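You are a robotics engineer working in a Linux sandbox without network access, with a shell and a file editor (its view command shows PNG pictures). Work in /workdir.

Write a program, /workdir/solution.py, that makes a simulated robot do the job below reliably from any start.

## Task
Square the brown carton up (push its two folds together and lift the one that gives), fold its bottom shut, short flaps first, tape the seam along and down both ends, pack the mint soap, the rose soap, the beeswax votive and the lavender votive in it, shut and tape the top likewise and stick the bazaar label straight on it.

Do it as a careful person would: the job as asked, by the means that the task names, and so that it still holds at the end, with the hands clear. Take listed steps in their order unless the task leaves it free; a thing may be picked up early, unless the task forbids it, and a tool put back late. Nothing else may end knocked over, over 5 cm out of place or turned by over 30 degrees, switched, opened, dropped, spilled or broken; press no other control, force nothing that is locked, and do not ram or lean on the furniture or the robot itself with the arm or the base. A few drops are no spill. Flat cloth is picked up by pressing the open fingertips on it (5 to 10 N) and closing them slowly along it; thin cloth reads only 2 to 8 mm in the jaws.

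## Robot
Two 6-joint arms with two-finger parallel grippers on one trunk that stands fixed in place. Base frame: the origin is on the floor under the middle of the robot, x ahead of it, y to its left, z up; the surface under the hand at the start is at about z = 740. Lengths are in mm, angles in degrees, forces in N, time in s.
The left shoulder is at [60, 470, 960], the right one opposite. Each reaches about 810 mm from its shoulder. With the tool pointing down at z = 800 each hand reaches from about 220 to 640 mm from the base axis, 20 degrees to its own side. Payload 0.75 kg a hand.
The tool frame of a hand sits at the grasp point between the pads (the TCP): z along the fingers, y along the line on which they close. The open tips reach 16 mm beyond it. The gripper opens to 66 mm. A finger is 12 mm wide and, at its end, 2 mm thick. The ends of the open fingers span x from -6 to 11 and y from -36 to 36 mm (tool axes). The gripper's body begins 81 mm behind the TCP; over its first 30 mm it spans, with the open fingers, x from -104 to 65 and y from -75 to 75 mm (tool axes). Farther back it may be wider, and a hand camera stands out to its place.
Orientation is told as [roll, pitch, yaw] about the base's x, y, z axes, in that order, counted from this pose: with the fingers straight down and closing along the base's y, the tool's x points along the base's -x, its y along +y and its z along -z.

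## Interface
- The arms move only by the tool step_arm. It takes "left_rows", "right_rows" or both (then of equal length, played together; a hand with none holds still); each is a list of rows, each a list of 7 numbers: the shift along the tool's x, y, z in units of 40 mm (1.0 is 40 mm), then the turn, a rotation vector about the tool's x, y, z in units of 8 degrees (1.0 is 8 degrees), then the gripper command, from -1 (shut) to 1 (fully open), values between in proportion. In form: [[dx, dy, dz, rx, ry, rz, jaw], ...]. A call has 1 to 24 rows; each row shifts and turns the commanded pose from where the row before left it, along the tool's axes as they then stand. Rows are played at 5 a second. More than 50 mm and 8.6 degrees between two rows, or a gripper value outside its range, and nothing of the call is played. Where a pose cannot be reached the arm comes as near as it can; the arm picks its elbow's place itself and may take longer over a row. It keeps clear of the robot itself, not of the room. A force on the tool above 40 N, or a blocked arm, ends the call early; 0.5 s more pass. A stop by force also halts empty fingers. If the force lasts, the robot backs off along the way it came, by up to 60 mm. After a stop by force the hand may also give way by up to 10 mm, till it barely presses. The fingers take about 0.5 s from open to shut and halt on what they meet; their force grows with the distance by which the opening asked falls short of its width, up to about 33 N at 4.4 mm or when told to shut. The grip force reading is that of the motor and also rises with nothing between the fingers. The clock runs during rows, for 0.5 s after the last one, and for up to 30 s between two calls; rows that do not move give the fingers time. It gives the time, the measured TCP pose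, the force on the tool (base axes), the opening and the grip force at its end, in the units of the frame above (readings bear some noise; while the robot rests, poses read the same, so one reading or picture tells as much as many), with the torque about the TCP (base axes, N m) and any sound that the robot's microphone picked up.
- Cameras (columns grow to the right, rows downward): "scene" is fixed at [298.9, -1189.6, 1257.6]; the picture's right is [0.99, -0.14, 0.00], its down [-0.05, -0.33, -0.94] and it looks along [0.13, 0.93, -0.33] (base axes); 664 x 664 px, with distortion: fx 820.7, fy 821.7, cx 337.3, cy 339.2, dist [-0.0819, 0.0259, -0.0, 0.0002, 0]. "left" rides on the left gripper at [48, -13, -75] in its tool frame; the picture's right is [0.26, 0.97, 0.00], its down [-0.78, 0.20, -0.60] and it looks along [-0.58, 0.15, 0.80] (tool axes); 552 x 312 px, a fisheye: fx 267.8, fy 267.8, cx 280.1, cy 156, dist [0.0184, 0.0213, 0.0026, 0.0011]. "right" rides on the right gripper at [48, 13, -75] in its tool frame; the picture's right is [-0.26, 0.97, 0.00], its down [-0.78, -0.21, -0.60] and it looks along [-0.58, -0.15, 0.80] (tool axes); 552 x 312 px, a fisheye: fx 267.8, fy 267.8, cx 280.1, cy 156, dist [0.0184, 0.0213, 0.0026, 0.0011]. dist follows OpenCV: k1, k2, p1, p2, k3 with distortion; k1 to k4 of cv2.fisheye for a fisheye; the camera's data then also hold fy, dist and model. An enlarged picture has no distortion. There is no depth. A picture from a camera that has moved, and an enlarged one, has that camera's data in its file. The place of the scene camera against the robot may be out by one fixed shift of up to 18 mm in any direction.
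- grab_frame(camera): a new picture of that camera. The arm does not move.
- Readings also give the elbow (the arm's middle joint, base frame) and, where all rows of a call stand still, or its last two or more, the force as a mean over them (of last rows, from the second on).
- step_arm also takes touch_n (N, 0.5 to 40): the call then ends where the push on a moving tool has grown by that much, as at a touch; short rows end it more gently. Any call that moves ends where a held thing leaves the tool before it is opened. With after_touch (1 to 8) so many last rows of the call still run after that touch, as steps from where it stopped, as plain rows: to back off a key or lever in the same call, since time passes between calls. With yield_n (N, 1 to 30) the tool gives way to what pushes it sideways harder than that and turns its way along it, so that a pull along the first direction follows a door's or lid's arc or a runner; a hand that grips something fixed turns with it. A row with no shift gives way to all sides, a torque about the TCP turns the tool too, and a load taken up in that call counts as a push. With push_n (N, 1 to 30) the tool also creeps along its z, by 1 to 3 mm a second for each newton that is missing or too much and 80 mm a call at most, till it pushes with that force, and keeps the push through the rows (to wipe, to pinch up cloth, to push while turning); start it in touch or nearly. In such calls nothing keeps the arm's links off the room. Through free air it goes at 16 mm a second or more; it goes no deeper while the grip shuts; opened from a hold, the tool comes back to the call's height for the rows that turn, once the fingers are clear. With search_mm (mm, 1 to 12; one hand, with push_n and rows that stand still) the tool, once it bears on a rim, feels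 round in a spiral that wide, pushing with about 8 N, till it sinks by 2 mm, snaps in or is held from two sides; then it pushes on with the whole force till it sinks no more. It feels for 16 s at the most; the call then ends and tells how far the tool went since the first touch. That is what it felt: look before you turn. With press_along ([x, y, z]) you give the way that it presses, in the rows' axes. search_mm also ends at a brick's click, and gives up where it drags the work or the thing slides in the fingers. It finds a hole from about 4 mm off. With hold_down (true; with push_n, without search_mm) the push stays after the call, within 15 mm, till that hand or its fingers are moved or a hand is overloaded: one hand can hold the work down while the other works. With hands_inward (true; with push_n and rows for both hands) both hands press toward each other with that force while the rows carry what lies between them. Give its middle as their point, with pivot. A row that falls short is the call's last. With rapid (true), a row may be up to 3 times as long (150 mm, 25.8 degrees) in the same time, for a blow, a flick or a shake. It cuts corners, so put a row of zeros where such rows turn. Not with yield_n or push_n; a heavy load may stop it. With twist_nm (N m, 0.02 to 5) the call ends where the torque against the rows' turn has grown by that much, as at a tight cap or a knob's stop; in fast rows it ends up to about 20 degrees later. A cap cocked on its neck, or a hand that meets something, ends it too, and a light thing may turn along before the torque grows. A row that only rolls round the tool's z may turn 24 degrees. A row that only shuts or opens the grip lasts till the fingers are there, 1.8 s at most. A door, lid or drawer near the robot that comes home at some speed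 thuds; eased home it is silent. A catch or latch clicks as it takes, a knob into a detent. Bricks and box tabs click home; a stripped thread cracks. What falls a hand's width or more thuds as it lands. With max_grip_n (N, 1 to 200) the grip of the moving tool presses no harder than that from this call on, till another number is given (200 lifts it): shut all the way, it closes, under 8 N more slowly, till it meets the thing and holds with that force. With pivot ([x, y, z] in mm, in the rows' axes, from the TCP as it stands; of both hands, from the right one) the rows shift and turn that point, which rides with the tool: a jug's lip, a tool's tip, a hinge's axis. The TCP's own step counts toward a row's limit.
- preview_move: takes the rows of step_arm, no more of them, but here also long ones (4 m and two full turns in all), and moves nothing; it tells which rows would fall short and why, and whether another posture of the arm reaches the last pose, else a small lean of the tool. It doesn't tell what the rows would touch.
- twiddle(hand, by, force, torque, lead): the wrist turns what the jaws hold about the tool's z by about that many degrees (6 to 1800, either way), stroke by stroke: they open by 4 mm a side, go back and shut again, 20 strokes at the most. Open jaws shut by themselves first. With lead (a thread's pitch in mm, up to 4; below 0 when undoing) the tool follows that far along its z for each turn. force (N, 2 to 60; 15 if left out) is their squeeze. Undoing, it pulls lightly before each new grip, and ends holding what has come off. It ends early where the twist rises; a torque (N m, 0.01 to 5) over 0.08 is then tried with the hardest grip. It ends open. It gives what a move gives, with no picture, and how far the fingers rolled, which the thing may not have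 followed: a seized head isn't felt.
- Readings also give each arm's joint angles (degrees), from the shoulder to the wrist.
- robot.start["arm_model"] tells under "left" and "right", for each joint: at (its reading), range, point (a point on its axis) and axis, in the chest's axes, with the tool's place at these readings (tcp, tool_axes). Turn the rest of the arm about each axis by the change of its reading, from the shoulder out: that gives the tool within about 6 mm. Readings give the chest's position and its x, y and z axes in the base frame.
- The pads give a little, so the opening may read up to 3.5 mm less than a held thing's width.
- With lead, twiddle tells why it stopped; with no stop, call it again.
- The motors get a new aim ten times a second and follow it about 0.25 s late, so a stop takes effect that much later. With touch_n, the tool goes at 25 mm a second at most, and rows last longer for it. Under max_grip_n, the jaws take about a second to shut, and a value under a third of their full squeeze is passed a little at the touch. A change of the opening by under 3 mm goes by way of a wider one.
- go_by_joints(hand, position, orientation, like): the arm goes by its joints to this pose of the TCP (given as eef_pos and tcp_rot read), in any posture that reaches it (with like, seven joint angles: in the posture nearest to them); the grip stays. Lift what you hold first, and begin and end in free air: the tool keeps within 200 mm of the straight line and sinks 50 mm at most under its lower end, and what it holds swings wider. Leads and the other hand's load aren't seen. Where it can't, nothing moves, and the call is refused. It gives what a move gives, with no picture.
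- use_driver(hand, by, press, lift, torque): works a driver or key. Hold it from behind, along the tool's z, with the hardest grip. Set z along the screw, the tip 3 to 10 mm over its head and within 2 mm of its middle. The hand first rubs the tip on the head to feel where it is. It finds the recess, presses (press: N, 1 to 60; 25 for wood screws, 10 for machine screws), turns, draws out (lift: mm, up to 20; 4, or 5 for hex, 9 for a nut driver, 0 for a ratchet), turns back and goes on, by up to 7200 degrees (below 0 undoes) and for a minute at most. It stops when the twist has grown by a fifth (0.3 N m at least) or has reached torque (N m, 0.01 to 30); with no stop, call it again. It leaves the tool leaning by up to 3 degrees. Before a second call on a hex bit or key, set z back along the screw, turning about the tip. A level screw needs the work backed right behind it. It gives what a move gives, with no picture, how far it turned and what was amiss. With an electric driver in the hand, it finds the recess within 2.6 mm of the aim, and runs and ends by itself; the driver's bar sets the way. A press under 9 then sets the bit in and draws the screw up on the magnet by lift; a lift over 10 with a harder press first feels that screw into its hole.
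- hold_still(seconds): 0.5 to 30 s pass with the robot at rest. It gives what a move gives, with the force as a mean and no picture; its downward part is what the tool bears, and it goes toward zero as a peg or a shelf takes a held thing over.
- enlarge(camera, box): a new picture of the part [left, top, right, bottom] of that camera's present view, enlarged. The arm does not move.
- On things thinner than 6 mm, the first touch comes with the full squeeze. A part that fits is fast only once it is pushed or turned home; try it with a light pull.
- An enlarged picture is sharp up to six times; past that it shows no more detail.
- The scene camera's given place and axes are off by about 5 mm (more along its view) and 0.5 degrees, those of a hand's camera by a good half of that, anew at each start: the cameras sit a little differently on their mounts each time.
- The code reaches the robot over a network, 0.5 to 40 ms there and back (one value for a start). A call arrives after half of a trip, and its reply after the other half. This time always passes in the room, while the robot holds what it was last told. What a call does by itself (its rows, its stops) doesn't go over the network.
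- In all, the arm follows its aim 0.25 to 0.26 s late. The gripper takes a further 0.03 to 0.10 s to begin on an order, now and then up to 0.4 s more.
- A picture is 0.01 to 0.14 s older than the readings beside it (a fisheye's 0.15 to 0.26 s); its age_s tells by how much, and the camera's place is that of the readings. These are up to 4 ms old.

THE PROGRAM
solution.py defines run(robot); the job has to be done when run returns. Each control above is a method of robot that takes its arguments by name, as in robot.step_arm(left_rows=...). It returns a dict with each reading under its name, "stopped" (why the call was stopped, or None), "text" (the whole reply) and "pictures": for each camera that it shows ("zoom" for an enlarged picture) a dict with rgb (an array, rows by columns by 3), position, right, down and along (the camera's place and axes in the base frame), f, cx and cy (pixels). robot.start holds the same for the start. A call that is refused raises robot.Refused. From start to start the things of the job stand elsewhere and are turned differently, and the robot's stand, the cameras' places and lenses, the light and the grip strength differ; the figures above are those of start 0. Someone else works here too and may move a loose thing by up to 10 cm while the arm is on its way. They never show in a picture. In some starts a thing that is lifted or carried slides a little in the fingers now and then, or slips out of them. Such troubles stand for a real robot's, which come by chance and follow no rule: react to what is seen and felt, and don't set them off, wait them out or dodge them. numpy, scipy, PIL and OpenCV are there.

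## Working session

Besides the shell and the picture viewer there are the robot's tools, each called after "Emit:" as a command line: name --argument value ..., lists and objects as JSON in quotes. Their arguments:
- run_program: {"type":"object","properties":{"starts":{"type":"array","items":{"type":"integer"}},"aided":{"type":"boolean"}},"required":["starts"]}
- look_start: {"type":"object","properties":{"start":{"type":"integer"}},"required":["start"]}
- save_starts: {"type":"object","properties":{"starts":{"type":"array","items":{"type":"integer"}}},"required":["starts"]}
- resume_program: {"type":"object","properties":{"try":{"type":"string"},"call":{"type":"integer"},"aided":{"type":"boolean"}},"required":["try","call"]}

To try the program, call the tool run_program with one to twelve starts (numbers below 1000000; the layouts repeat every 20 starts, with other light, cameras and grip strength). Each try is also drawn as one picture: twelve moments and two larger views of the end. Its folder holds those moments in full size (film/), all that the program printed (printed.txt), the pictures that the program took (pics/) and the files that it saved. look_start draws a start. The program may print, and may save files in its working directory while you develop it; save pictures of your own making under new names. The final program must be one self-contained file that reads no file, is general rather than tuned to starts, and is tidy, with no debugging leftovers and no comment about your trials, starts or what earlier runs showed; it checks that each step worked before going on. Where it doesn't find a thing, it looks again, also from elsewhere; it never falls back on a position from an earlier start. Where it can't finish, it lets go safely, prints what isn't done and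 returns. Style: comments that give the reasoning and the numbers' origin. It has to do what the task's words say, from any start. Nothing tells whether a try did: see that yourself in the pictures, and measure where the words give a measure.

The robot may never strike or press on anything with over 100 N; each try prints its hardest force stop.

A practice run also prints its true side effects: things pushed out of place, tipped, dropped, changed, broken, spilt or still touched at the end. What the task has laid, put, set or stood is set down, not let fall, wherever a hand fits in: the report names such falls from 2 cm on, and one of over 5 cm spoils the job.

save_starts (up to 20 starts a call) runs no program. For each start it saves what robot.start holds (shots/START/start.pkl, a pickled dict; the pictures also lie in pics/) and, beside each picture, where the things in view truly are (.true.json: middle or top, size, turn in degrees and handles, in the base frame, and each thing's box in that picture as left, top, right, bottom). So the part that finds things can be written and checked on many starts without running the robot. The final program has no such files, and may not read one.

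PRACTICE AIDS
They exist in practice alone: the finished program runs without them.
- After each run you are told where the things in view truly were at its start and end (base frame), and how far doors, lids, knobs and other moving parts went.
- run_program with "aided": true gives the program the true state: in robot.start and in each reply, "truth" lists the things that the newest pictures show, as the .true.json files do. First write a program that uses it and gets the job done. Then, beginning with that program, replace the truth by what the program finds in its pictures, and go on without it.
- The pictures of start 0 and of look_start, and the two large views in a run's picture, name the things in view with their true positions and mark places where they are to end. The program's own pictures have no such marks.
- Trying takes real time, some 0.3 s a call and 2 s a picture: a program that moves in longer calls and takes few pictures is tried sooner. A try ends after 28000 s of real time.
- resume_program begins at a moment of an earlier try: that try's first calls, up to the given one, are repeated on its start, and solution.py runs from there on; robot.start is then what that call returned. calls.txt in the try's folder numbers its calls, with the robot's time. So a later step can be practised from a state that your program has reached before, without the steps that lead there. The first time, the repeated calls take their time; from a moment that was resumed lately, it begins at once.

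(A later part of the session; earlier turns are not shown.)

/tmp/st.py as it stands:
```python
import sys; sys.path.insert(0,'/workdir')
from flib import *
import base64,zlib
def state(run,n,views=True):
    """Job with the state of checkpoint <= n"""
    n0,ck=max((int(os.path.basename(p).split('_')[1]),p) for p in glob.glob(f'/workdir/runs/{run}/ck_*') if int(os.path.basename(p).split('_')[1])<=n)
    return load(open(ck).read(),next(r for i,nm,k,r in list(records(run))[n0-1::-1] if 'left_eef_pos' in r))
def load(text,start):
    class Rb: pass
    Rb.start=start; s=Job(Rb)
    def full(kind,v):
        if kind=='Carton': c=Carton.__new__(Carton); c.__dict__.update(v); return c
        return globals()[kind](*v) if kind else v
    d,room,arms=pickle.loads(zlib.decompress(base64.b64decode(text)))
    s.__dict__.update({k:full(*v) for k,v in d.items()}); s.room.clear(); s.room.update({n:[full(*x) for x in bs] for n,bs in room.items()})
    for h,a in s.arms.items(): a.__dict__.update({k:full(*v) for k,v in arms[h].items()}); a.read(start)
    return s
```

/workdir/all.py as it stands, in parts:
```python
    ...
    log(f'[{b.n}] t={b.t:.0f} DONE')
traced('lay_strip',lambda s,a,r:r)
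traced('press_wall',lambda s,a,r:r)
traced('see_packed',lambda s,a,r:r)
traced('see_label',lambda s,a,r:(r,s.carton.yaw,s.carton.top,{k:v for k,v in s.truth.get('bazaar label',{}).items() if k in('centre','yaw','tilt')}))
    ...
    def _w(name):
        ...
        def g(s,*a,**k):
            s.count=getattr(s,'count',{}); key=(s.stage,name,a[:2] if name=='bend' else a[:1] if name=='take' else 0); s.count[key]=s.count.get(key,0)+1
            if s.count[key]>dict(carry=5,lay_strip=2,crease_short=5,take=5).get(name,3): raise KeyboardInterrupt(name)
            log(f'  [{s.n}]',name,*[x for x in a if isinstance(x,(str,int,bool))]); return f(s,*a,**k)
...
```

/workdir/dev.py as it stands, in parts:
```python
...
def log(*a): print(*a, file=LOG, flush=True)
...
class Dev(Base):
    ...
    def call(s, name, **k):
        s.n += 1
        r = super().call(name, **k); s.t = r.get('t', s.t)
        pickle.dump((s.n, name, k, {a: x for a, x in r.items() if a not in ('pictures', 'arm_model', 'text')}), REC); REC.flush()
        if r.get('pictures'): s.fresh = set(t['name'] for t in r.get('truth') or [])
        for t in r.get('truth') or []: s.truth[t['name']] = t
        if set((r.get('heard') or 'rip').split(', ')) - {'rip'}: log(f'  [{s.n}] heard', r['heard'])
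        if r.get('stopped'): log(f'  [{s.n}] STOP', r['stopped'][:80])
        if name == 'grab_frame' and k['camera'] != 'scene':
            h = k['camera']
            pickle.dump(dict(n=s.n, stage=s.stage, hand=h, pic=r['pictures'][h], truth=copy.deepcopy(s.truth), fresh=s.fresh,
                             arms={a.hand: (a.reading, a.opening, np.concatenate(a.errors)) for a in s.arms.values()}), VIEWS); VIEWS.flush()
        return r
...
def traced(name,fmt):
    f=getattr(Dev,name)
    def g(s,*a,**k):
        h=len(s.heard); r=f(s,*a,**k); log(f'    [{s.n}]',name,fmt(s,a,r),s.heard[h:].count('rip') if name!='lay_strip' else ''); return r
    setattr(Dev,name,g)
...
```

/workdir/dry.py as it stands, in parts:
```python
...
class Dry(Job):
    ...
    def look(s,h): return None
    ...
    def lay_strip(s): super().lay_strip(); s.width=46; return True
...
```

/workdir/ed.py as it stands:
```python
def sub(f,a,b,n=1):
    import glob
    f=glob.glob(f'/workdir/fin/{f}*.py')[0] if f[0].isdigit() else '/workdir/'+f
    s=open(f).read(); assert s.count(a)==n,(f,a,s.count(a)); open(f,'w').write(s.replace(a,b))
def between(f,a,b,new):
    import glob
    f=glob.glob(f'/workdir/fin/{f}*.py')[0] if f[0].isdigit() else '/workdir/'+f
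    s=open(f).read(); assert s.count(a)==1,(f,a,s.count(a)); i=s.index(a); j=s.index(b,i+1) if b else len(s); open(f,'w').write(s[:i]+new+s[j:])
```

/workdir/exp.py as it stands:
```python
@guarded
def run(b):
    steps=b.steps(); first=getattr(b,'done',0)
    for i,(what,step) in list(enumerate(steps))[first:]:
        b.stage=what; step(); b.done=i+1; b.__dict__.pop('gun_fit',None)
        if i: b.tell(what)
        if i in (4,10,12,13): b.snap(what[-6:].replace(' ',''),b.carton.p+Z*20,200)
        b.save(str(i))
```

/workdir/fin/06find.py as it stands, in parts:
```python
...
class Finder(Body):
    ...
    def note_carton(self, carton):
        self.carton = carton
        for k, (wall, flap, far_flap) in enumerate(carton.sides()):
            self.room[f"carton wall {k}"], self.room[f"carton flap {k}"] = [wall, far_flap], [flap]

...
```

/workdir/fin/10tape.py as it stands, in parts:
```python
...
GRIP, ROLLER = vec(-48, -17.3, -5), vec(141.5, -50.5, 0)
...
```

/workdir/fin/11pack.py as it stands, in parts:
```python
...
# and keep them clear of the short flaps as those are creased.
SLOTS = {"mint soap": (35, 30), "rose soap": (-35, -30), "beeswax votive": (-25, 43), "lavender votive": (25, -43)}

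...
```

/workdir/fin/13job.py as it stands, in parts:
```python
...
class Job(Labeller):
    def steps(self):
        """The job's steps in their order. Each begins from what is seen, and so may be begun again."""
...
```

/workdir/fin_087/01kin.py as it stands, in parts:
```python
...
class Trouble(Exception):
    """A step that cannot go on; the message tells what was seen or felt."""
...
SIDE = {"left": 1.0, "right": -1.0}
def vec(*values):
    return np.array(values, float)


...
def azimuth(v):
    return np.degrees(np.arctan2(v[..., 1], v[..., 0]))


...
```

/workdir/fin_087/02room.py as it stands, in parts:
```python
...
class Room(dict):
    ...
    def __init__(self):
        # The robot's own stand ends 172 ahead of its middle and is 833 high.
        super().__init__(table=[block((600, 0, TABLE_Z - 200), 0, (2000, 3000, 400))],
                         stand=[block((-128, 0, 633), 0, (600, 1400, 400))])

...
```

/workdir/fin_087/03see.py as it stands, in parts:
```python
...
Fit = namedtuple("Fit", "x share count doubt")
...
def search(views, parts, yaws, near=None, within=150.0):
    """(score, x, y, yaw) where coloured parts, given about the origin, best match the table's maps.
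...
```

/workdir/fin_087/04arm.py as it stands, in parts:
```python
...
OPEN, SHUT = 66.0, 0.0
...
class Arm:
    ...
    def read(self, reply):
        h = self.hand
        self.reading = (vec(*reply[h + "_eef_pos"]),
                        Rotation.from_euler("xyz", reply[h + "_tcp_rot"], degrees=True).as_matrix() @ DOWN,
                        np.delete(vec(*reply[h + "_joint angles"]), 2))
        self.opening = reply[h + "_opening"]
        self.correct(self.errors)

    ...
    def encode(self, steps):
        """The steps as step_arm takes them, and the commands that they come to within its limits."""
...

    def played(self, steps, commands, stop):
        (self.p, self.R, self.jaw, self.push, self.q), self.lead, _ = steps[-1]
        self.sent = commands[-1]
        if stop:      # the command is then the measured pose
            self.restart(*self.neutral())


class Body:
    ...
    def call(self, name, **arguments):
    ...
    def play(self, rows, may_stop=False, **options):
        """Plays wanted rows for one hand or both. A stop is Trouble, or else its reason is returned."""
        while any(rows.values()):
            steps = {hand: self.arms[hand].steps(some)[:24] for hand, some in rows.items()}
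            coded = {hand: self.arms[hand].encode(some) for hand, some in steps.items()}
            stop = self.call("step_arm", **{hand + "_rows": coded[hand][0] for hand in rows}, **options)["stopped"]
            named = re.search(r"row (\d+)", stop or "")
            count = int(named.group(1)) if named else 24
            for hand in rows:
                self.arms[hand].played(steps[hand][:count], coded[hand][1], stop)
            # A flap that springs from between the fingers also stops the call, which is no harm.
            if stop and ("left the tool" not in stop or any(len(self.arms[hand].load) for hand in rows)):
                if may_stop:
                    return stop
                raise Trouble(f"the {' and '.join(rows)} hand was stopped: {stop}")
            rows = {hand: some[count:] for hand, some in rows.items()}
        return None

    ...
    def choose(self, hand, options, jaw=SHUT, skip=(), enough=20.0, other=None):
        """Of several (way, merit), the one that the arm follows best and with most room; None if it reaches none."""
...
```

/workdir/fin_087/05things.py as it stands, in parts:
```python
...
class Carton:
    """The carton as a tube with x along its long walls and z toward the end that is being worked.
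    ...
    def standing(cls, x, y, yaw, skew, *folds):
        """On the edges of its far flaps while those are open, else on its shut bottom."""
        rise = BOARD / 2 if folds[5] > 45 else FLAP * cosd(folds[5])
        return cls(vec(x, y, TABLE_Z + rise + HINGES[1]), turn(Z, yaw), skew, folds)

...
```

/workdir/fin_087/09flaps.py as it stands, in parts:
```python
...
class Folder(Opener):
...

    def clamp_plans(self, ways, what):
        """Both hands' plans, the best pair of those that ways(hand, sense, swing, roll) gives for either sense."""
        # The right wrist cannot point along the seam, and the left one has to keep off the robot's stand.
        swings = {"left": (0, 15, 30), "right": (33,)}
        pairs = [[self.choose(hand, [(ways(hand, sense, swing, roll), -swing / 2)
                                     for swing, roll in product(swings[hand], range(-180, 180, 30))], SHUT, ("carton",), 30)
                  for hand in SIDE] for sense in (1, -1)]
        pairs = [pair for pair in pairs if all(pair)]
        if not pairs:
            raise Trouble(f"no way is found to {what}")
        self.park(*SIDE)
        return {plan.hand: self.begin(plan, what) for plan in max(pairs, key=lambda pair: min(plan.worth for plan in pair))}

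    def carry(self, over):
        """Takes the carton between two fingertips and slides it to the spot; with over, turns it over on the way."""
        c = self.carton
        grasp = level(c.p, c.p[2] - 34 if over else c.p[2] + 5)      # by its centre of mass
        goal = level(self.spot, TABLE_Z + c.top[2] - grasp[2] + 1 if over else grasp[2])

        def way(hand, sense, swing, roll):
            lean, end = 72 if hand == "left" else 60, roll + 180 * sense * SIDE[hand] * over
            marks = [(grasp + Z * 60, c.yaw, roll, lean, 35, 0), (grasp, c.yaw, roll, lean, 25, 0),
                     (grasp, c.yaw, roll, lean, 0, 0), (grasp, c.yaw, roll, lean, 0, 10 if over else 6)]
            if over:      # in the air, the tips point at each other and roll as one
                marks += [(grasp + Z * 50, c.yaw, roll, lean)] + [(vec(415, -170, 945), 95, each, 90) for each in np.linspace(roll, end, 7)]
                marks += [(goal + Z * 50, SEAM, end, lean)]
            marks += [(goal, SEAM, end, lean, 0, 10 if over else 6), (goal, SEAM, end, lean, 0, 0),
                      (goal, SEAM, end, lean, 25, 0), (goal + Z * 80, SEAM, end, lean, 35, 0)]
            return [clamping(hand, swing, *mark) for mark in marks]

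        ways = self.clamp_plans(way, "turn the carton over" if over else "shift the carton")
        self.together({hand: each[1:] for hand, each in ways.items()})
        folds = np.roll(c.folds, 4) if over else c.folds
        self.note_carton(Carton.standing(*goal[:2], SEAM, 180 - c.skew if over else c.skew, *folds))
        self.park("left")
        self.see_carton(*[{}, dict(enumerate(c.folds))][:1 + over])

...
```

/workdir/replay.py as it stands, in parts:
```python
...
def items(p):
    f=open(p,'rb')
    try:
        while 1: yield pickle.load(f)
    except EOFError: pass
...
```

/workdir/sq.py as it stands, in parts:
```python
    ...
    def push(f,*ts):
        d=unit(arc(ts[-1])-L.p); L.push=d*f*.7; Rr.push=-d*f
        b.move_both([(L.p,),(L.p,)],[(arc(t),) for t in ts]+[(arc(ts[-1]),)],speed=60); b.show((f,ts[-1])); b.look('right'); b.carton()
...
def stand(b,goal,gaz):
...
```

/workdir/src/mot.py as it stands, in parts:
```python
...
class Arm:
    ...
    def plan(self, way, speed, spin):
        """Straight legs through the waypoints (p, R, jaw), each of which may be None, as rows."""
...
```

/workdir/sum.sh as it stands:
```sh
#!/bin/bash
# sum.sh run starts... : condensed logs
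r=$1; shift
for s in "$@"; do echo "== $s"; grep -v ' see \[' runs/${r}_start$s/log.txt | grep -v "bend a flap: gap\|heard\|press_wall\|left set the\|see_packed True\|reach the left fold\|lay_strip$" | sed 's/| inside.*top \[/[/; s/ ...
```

```bash
cd /workdir; cat > /tmp/e1.py <<'E'
from ed import *
sub('04','''            stop = self.call("step_arm", **{hand + "_rows": coded[hand][0] for hand in rows}, **options)["stopped"]
            named = re.search(r"row (\\d+)", stop or "")
            count = int(named.group(1)) if named else 24
            for hand in rows:
                self.arms[hand].played(steps[hand][:count], coded[hand][1], stop)
''','''            reply = self.call("step_arm", **{hand + "_rows": coded[hand][0] for hand in rows}, **options)
            # A row that falls short is the call's last too; the rows after it are still tried.
            stop, short = reply["stopped"], {key.split()[0]: why for key, why in reply.items() if "out of reach" in key}
            named = re.search(r"row (\\d+)", f"{stop} {short}")
            count = int(named.group(1)) if named else 24
            for hand in rows:
                self.arms[hand].played(steps[hand][:count], coded[hand][1][:count], stop, hand in short)
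''')
sub('04','''    def played(self, steps, commands, stop):''','''    def played(self, steps, commands, stop, short):''')
sub('04','''        if stop:      # the command is then the measured pose''','''        if stop or short and not self.push.any():      # the command is then the measured pose''')
sub('02','''        # The robot's own stand ends 172 ahead of its middle and is 833 high.''','''        # The robot's own stand ends 172 ahead of its middle and is 833 high; the arms refuse to come within 10 of it.''')
sub('02','(600, 1400, 400))])','(620, 1400, 420))])')
sub('09','''    def clamp_plans(self, ways, what):
        """Both hands' plans, the best pair of those that ways(hand, sense, swing, roll) gives for either sense."""
        # The right wrist cannot point along the seam, and the left one has to keep off the robot's stand.
        swings = {"left": (0, 15, 30), "right": (33,)}
        pairs = [[self.choose(hand, [(ways(hand, sense, swing, roll), -swing / 2)
                                     for swing, roll in product(swings[hand], range(-180, 180, 30))], SHUT, ("carton",), 30)
                  for hand in SIDE] for sense in (1, -1)]
        pairs = [pair for pair in pairs if all(pair)]
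        if not pairs:
            raise Trouble(f"no way is found to {what}")
''','''    def clamp_plans(self, ways, over):
        """Both hands' plans, the best pair of those that ways(hand, sense, swing, lean, roll) gives for either sense."""
        # The right wrist cannot point along the seam, and the left one has to keep off the robot's stand.
        slants = {"left": [(0, 72), (15, 72), (30, 72)] + [(40, 58)] * (not over), "right": [(33, 60)]}
        pairs = [[self.choose(hand, [(ways(hand, sense, *slant, roll), -slant[0] / 2)
                                     for slant, roll in product(slants[hand], range(-180, 180, 30))],
                              SHUT, ("carton",), 30 if over else 10) for hand in SIDE] for sense in (1, -1)[:1 + over]]
        pairs, what = [pair for pair in pairs if all(pair)], "turn the carton over" if over else "shift the carton"
        if not pairs:
            raise Trouble(f"no way is found to {what}")
''')
sub('09','''        def way(hand, sense, swing, roll):
            lean, end = 72 if hand == "left" else 60, roll + 180 * sense * SIDE[hand] * over
''','''        def way(hand, sense, swing, lean, roll):
            end = roll + 180 * sense * SIDE[hand] * over
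''')
sub('09','''self.clamp_plans(way, "turn the carton over" if over else "shift the carton")''','''self.clamp_plans(way, over)''')
E
PYTHONPATH=. python3 /tmp/e1.py; cat > /tmp/f8.py <<'E'
from st import *
b=state('087_start1',899); b.park=lambda *a:0
class Stop(Exception): pass
def begin(plan,what):
    z=plan.way[0].R[:,2]; print(f'  {plan.hand} gap {plan.gap:.0f} worth {plan.worth:.0f} az {azimuth(z):.0f} lean {np.degrees(np.arccos(-z[2])):.0f}',end=''); return plan.way
b.begin=begin
def tog(*a,**k): raise Stop
b.together=tog
for xy,over in (((357,-236),0),((358,-177),0),((343,-126),0),((330,-200),0),((420,-230),0),((400,-195),0),((400,-195),1),((388,-210),1),((388,-175),1)):
    c=Carton.standing(*xy,134,91,*([90,43,90,40,90,90,90,90] if not over else [90]*4+[0]*4)); b.note_carton(c); print(xy,over,end='')
    try: b.carry(bool(over))
    except Stop: print()
E
cd /tmp; python3 f8.py; cd /workdir; ./sum.sh 087 9 14 12 | cut -c1-1500; sed -n 1,60p dry.py
```

```text
(357, -236) 0  left gap 7 worth -13 az -76 lean 72  right gap 5 worth -13 az 101 lean 60
(358, -177) 0  left gap 8 worth -8 az -76 lean 72  right gap 13 worth -8 az 101 lean 60
(343, -126) 0  left gap 22 worth -16 az -86 lean 58  right gap 13 worth -8 az 101 lean 60
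(330, -200) 0  left gap 9 worth -23 az -86 lean 58  right gap 13 worth -8 az 101 lean 60
(420, -230) 0  left gap 10 worth -3 az -61 lean 72  right gap -2 worth -23 az 101 lean 60
(400, -195) 0  left gap 7 worth -6 az -61 lean 72  right gap 13 worth -8 az 101 lean 60
(400, -195) 1  left gap 28 worth 7 az -76 lean 72  right gap 21 worth 2 az 101 lean 60
(388, -210) 1  left gap 27 worth 10 az -76 lean 72  right gap 22 worth 3 az 101 lean 60
(388, -175) 1  left gap 27 worth 10 az -76 lean 72  right gap 27 worth 8 az 101 lean 60
== 9
[49] take lavender; [56]  gap 13 worth 9 az 150 ; P; bL0; bL0; bL0; C; cr0; [228] STOP stopped in row 14 (right hand): the force on the tool passed its limit at 40 N (; [228] trouble in fold the bottom's short flaps : the right hand was stopped: stopped in row 14 (right hand): the force on the tool; cr0; bR2; cr2; [292] t574 [-0.0, 0.0, 0.4, 1.1]; bL3; C; bR1; C; [442] lay_strip False ; [539] lay_strip False ; 
== 14
[44] take mint; P; bL0; bL0; cr0; [194] STOP stopped in row 14 (right hand): the held thing left the tool; the commanded pose; C; bR2; cr2; [242] t468 [1.2, -0.0, 0.1, 1.3]; bL3; C; bR1; C; [397] lay_strip True ; [422] FLIP; [442] pull_apart; C; [473] t985 [0.7, 0.1, -25.7, -18.9]; [473] take mint; [482]  gap 8 worth -8 az 69 ; [502] t1038 [ 29.7 -25.6 -32.4] yaw 26 tilt 5; [502] take rose; [525] take rose; [543] take rose; [554]  gap 7 worth 4 az -120 ; [572] t1138 [-34.5 19.8 -20.4] yaw -162 tilt 21; [572] take beeswax; [579]  gap 0 worth -11 az 8 ; [598] t1185 [-23.2 -44.6 -28.4] yaw -117 tilt 7; [598] take lavender; [617] take lavender; [627]  gap 1 worth -3 az -162 ; [646] t1268 [ 19.5 37.1 -28.4] yaw 147 tilt 6; bL0; cr0; bR2; cr2; [714] t1401 [87.4, 84.9, -25.7, -18.9]; bL3; bR1; [870] lay_strip False ; C; [985] lay_strip False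 ; [1055] t2026 [90.8, 90.7, 90.4, 90.3]; [1056] peel_label; [1068] trouble in lay the label on : the label could not be taken; [1082] peel_label; [1095] trouble in lay the label on : the label could not be taken; [1109] peel_label; [1122] trouble in lay the label on : the label could not be taken; [1122] TROUBLE lay the label on the label could not be taken; 
== 12
[44] take lavender; [53] STOP stopped in row 3 (left hand): the held thing left the tool; the commanded pose i; [57] take lavender; [57] left grip the lavender: gap -2 worth -20 az -26 ; P; bL0; cr0; C; bR2; cr2; [208] t423 [-0.0, -0.0, 0.1, 1.3]; bL3; C; bR1; C; [356] lay_strip True ; [382] FLIP; [400] pull_apart; [419] t866 [-0.0, 0.0, -16.4, -24.4]; [419] take mint; [426] take mint; [441] take mint; [451]  gap 10 worth -8 az 66 ; [472] t958 [ 28.1 -42.9 -32.4] yaw -154 tilt 6; [472] take rose; [496] take rose; [506]  gap 10 worth 5 az -114 ; [524] t1045 [-42. 18.5 -32.4] yaw 26 tilt 6; [524] take beeswax; [533]  gap 3 worth -8 az 5 ; [552] t1093 [-27.5 -53.3 -28.4] yaw -74 tilt 6; [552] take lavender; [561]  gap 4 worth -0 az -165 ; [583] t1151 [ 13.4 27.2 -28.4] yaw -4 tilt 6; bL0; cr0; cr0; bR2; cr2; [659] t1306 [86.3, 89.4, -16.3, -24.3]; bL3; bR1; C; [818] lay_strip False ; [921] lay_strip False ; [992] t1893 [90.4, 90.4, 90.3, 90.3]; [993] peel_label; [1047] trouble in lay the label on : the label could not be taken; [1060] peel_label; [1104] trouble in lay the label on : the label could not be taken; [1121] peel_label; [1155] trouble in lay the label on : the label could not be taken; [1155] TROUBLE lay the label on the label could not be taken; 
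"""kinematic dry run of the plans: python3 dry.py layouts..."""
exec(open('/workdir/flib.py').read())
st=pickle.load(open('/workdir/shots/0/start.pkl','rb'))
class M: start=st
LAY=pickle.load(open('/workdir/layouts.pkl','rb'))
class Dry(Job):
    rows=0; out=[]; width=46
    def play(s,rows,may_stop=False,**o):
        for h,some in rows.items():
            a=s.arms[h]; st=a.steps(some); a.played(st,a.encode(st)[1],None); a.at,a.axes,a.joints=a.p,a.R,a.q; a.opening=max(a.jaw,s.width if a.jaw<1 else 0)
        s.rows+=len(some)+2.5
    def look(s,h): return None
    def refit(s,n,v): s.note(n,s.places[n]); return True
    def feel(s,*a,**k): return True
    def fit_carton(s,views,make,guesses,spread): return Fit(guesses[0],1,100,np.zeros(12))
    def see_label(s,m,h): s.look_at('right',m,280,s.carton.yaw,25); return 0
    def see_packed(s,n,p): s.note(n,np.r_[p,FLOOR]); return True
    def push_open(s,l,r,u,k): s.move('left',*l.way); s.move('right',*r.way,Row(r.way[-1].p+Z*100))
    def take_gun(s): s.width=22; super().take_gun(); s.width=46
    def lay_strip(s): super().lay_strip(); s.width=46; return True
    def see_gun_in_hand(s):
        p,R=s.gun; s.right.load=np.column_stack([p+GUN_BALLS[:,:3]@R.T,GUN_BALLS[:,3]]); return True
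    def roll(s,*m,**k):
        s.width=24 if m[-1][:2]==(90,-9) else 22; r=super().roll(*m,**k); return r+X*20*(m[-1][:2]==(-122,9))-Z*9*(m[-1][0]==124)
    def why(s,plan):
        g=s.room.gaps(plan.hand,plan.qs,s.arms[plan.hand].balls(plan.way[-1].jaw or 0),s.other(plan.hand)); z=plan.way[0].R
        return f' az{azimuth(z[:,2]):.0f} lean{np.degrees(np.arccos(-z[2,2])):.0f} x{z[2,0]:.1f} '+' '.join(f'{n[-7:]}={v.min():.0f}@{v.argmin()}/{len(v)}' for n,v in g.items() if v.min()<8)
    def begin(s,plan,what):
        if plan and (plan.gap<4 or plan.worth<-5 or V): s.out.append(f'{plan.hand[0]}:{what}:{plan.gap:.0f}/{plan.worth:.0f}'+(s.why(plan) if V else ''))
        if what.startswith('set the') and 'carton wall 0' not in s.room or what.startswith('set') and plan and plan.way[0].p[2]<900: s.out.append('MOVE '+what[8:12])
        return super().begin(plan,what)
def setup(n):
    b=Dry(M); P,b.edges=LAY[n]; b.out=[]
    for k in P: b.note(k,P[k])
    for h in SIDE: a=b.arms[h]; a.q=a.posture(PARK[h].p,PARK[h].R,a.q); a.at,a.axes=a.p,a.R=a.pose(a.q); a.joints=a.q
    return b
V=os.environ.get('V')
if __name__=='__main__':
  for n in map(int,sys.argv[1:]):
    b=setup(n); t0=time.time()
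    try:
        for what,step in b.steps()[1:]:
            t=time.time(); step()
            if time.time()-t>25: b.out.append(f'[{what} {time.time()-t:.0f}s]')
    except Trouble as e: b.out.append(f'TROUBLE {what}: {e}')
    print(n,f'{time.time()-t0:.0f}s sim {b.rows/5:.0f}',' | '.join(b.out),flush=True)
```

```bash
cd /workdir; sed -i 's/^b=state(.087_start1.,899);/b=state("087_start1",899); b.room["stand"]=Room()["stand"];/' /tmp/f8.py; (cd /tmp; python3 f8.py | head -4); python3 - <<'E'
s=open('dry.py').read()
s=s.replace("a.played(st,a.encode(st)[1],None)","a.played(st,a.encode(st)[1],None,False)")
s=s.replace("def lay_strip(s): super().lay_strip(); s.width=46; return True","""def lay_strip(s): super().lay_strip(); s.width=46; s.n_strips+=1
    n_strips=0
    def fit_gun(s): return Fit(vec(*GRIP,53,0,0),1,50,0)
    def is_taped(s):
        if s.n_strips==0: return False
        r=super().is_taped(); s.n_strips=0; return r""")
s=s.replace("def look(s,h): return None","""def look(s,h):
        class W:
            def sample(s,*a): return np.ones((4,4))
        return W()""")
s=s.replace("class Dry(Job):","def tape_contrast(v,c): return np.ones(100)\nclass Dry(Job):")
open('dry.py','w').write(s)
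s=open('all.py').read()
s=s.replace("traced('lay_strip',lambda s,a,r:r)\ntraced('press_wall',lambda s,a,r:r)\n","traced('is_taped',lambda s,a,r:r)\ntraced('press_wall',lambda s,a,r:r[3])\ntraced('steer',lambda s,a,r:round(s.aside))\ntraced('fit_gun',lambda s,a,r:(r.x.round(),round(r.share,2)))\n")
s=s.replace("lay_strip=2,","lay_strip=3,")
s+='''_tc=tape_contrast
def tape_contrast(v,c):
    d=_tc(v,c); log('    contrast',v.hand,*[f'{np.nanmin(x)*100:.0f}/{np.isnan(x).sum()}' if np.isfinite(x).any() else '-' for x in (d[:15],d[15:86],d[86:])]); return d
'''
open('all.py','w').write(s)
s=open('dev.py').read()
s=s.replace("        if r.get('stopped'):","        for a in r:\n            if 'out of reach' in a: log(f'  [{s.n}] SHORT',a[:5],r[a][:90])\n        if r.get('stopped'):")
open('dev.py','w').write(s)
E
sed -i 's/"mint soap": (35, 30), "rose soap": (-35, -30)/"mint soap": (37, 30), "rose soap": (-37, -30)/' fin/11pack.py
(timeout 550 python3 dry.py 1 3 5 8 > /tmp/o1.txt 2>&1 &  timeout 550 python3 dry.py 15 19 6 13 > /tmp/o2.txt 2>&1; wait); cat /tmp/o1.txt /tmp/o2.txt | sed 's/ soap//g; s/ votive//g; s/the //g' | cut -c1-900
```

```text
(357, -236) 0  left gap 19 worth -25 az -86 lean 58  right gap 5 worth -13 az 101 lean 60
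(358, -177) 0  left gap 20 worth -18 az -86 lean 58  right gap 13 worth -8 az 101 lean 60
(343, -126) 0  left gap 11 worth -17 az -86 lean 58  right gap 13 worth -8 az 101 lean 60
(330, -200) 0  left gap -1 worth -36 az -86 lean 58  right gap 13 worth -8 az 101 lean 60
1 44s sim 1040 MOVE lave | MOVE rose | l:reach left fold:2/1 | l:bend a flap:-0/-8 | l:bend a flap:4/-15 | MOVE mint | r:set mint down:5/-10 | MOVE bees | r:set beeswax down:3/-12 | MOVE lave | r:set lavender down:3/-1
3 54s sim 1039 MOVE mint | r:set rose down:7/-6 | MOVE rose | l:bend a flap:-0/-8 | l:bend a flap:4/-15 | MOVE mint | r:set mint down:5/-10 | r:set rose down:18/-7 | MOVE rose | r:set beeswax down:3/-13 | MOVE lave | r:set lavender down:3/-1
5 47s sim 1015 MOVE bees | l:reach left fold:2/1 | l:bend a flap:-0/-8 | l:bend a flap:4/-15 | r:set mint down:5/-10 | MOVE rose | MOVE bees | r:set beeswax down:3/-13
8 62s sim 1075 MOVE bees | l:reach left fold:2/-5 | l:bend a flap:-0/-8 | l:bend a flap:4/-15 | r:grip tape gun:27/-5 | MOVE bees | MOVE mint | r:set mint down:5/-10 | MOVE rose | MOVE bees | r:set beeswax down:3/-12 | MOVE lave | r:set lavender down:3/-2 | r:grip tape gun:27/-5
15 62s sim 1044 r:drag carton:24/-31 | MOVE mint | MOVE rose | l:bend a flap:-0/-8 | l:bend a flap:4/-15 | MOVE mint | r:set mint down:5/-10 | r:set beeswax down:3/-13 | MOVE lave | r:set lavender down:3/-1
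19 66s sim 1076 MOVE mint | MOVE lave | MOVE mint | l:reach left fold:2/1 | l:bend a flap:-0/-8 | l:bend a flap:4/-15 | MOVE mint | r:set mint down:5/-10 | MOVE bees | MOVE rose | r:set beeswax down:3/-13 | MOVE lave | r:set lavender down:3/-2
6 42s sim 1000 MOVE mint | l:bend a flap:-0/-8 | l:bend a flap:4/-15 | r:set mint down:2/-15 | MOVE rose | r:set beeswax down:3/-13
13 56s sim 1085 l:grip lavender:3/-7 | MOVE lave | l:bend a flap:-0/-8 | l:bend a flap:4/-15 | MOVE rose | MOVE lave | MOVE bees | MOVE mint | r:set mint down:5/-10 | MOVE rose | r:set beeswax down:3/-13 | MOVE lave | r:set lavender down:3/-2
```

```bash
cd /workdir && cat mk.sh sum.sh && wc -l fin/*.py
```

```text
#!/bin/bash
# mk.sh exp.py [checkpoint file]
(cat fin/*.py dev.py; echo "STATE = '$([ -n "$2" ] && cat $2)'"; cat $1) > solution.py; python3 -m py_compile solution.py && echo ok $2
#!/bin/bash
# sum.sh run starts... : condensed logs
r=$1; shift
for s in "$@"; do echo "== $s"; grep -v ' see \[' runs/${r}_start$s/log.txt | grep -v "bend a flap: gap\|heard\|press_wall\|left set the\|see_packed True\|reach the left fold\|lay_strip$" | sed 's/| inside.*top \[/[/; s/^ *//; s/  */ /g; s/np.float64//g; s/crease_short /cr/; s/bend left /bL/; s/bend right /bR/;s/ votive//;s/ soap//; s/carry False/C/; s/carry True/FLIP/; s/right set the .* down://; s/see_label (*\([-0-9.]\{3,4\}\|None\).*/label \1/; s/lean [0-9]*$//; s/t=\([0-9]*\) [a-z '"'"']*/t\1 /; s/^\[[0-9]*\] \(bL\|bR\|cr\|C$\|gap\|push_open\|label\)/\1/; s/push_open/P/' | cut -c1-130 | awk '{printf "%s; ", $0} END{print ""}' ; done
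   160 fin/01kin.py
    98 fin/02room.py
   267 fin/03see.py
   301 fin/04arm.py
   162 fin/05things.py
   179 fin/06find.py
   170 fin/07goods.py
   269 fin/08open.py
   220 fin/09flaps.py
   245 fin/10tape.py
    98 fin/11pack.py
   123 fin/12label.py
    76 fin/13job.py
  2368 total
```

```bash
cd /workdir && cat all.py && ./mk.sh all.py && wc -l solution.py
```

```text
@guarded
def run(b):
    steps=b.steps(); first=getattr(b,'done',0)
    for i,(what,step) in list(enumerate(steps))[first:]:
        def logged():
            try: step()
            except Trouble as e: log(f'[{b.n}] trouble in',what,':',e); raise
        b.stage=what
        if b.t>2700: raise KeyboardInterrupt('time')
        try: b.attempt(logged)
        except (Trouble,KeyboardInterrupt) as e:
            if not (7<=i<=10 or i==12): raise
            log(f'[{b.n}] SKIP',what,e); b.snap('skip',b.carton.p+Z*20,250); b.let_go()
        b.done=i+1; b.__dict__.pop('gun_fit',None)
        if i in (3,6,11,12): b.tell(what)
        if 7<=i<=10:
            t=b.truth.get(what[9:],{}); c=b.carton; log(f'[{b.n}] t={b.t:.0f}',what,(vec(*t.get('centre',NIL))-c.p)@c.R,'yaw',round(wrap(t.get('yaw',0)-c.yaw)),'tilt',t.get('tilt'))
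        if i in (4,10,12,14): b.snap(what[-6:].replace(' ',''),b.carton.p+Z*20,200)
        b.save(str(i))
    log(f'[{b.n}] t={b.t:.0f} DONE')
traced('is_taped',lambda s,a,r:r)
traced('press_wall',lambda s,a,r:r[3])
traced('steer',lambda s,a,r:round(s.aside))
traced('fit_gun',lambda s,a,r:(r.x.round(),round(r.share,2)))
traced('see_packed',lambda s,a,r:r)
traced('see_label',lambda s,a,r:(r,s.carton.yaw,s.carton.top,{k:v for k,v in s.truth.get('bazaar label',{}).items() if k in('centre','yaw','tilt')}))
for _n in ('bend','crease_short','carry','push_open','lay_strip','peel_label','take','pull_apart'):
    def _w(name):
        f=getattr(Dev,name)
        def g(s,*a,**k):
            s.count=getattr(s,'count',{}); key=(s.stage,name,a[:2] if name=='bend' else a[:1] if name=='take' else 0); s.count[key]=s.count.get(key,0)+1
            if s.count[key]>dict(carry=5,lay_strip=3,crease_short=5,take=5).get(name,3): raise KeyboardInterrupt(name)
            log(f'  [{s.n}]',name,*[x for x in a if isinstance(x,(str,int,bool))]); return f(s,*a,**k)
        setattr(Dev,name,g)
    _w(_n)
_roll=Dev.roll
def _r(s,*m,**k):
    h=len(s.heard); w=_roll(s,*m,**k); s.tr=getattr(s,'tr',[])+[(s.n,m[-1],w.round(),s.right.opening,s.heard[h:].strip())]; pickle.dump(s.tr,open('tape.pkl','wb')); return w
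Dev.roll=_r
_tc=tape_contrast
def tape_contrast(v,c):
    d=_tc(v,c); log('    contrast',v.hand,*[f'{np.nanmin(x)*100:.0f}/{np.isnan(x).sum()}' if np.isfinite(x).any() else '-' for x in (d[:15],d[15:86],d[86:])]); return d
ok
2491 solution.py
```

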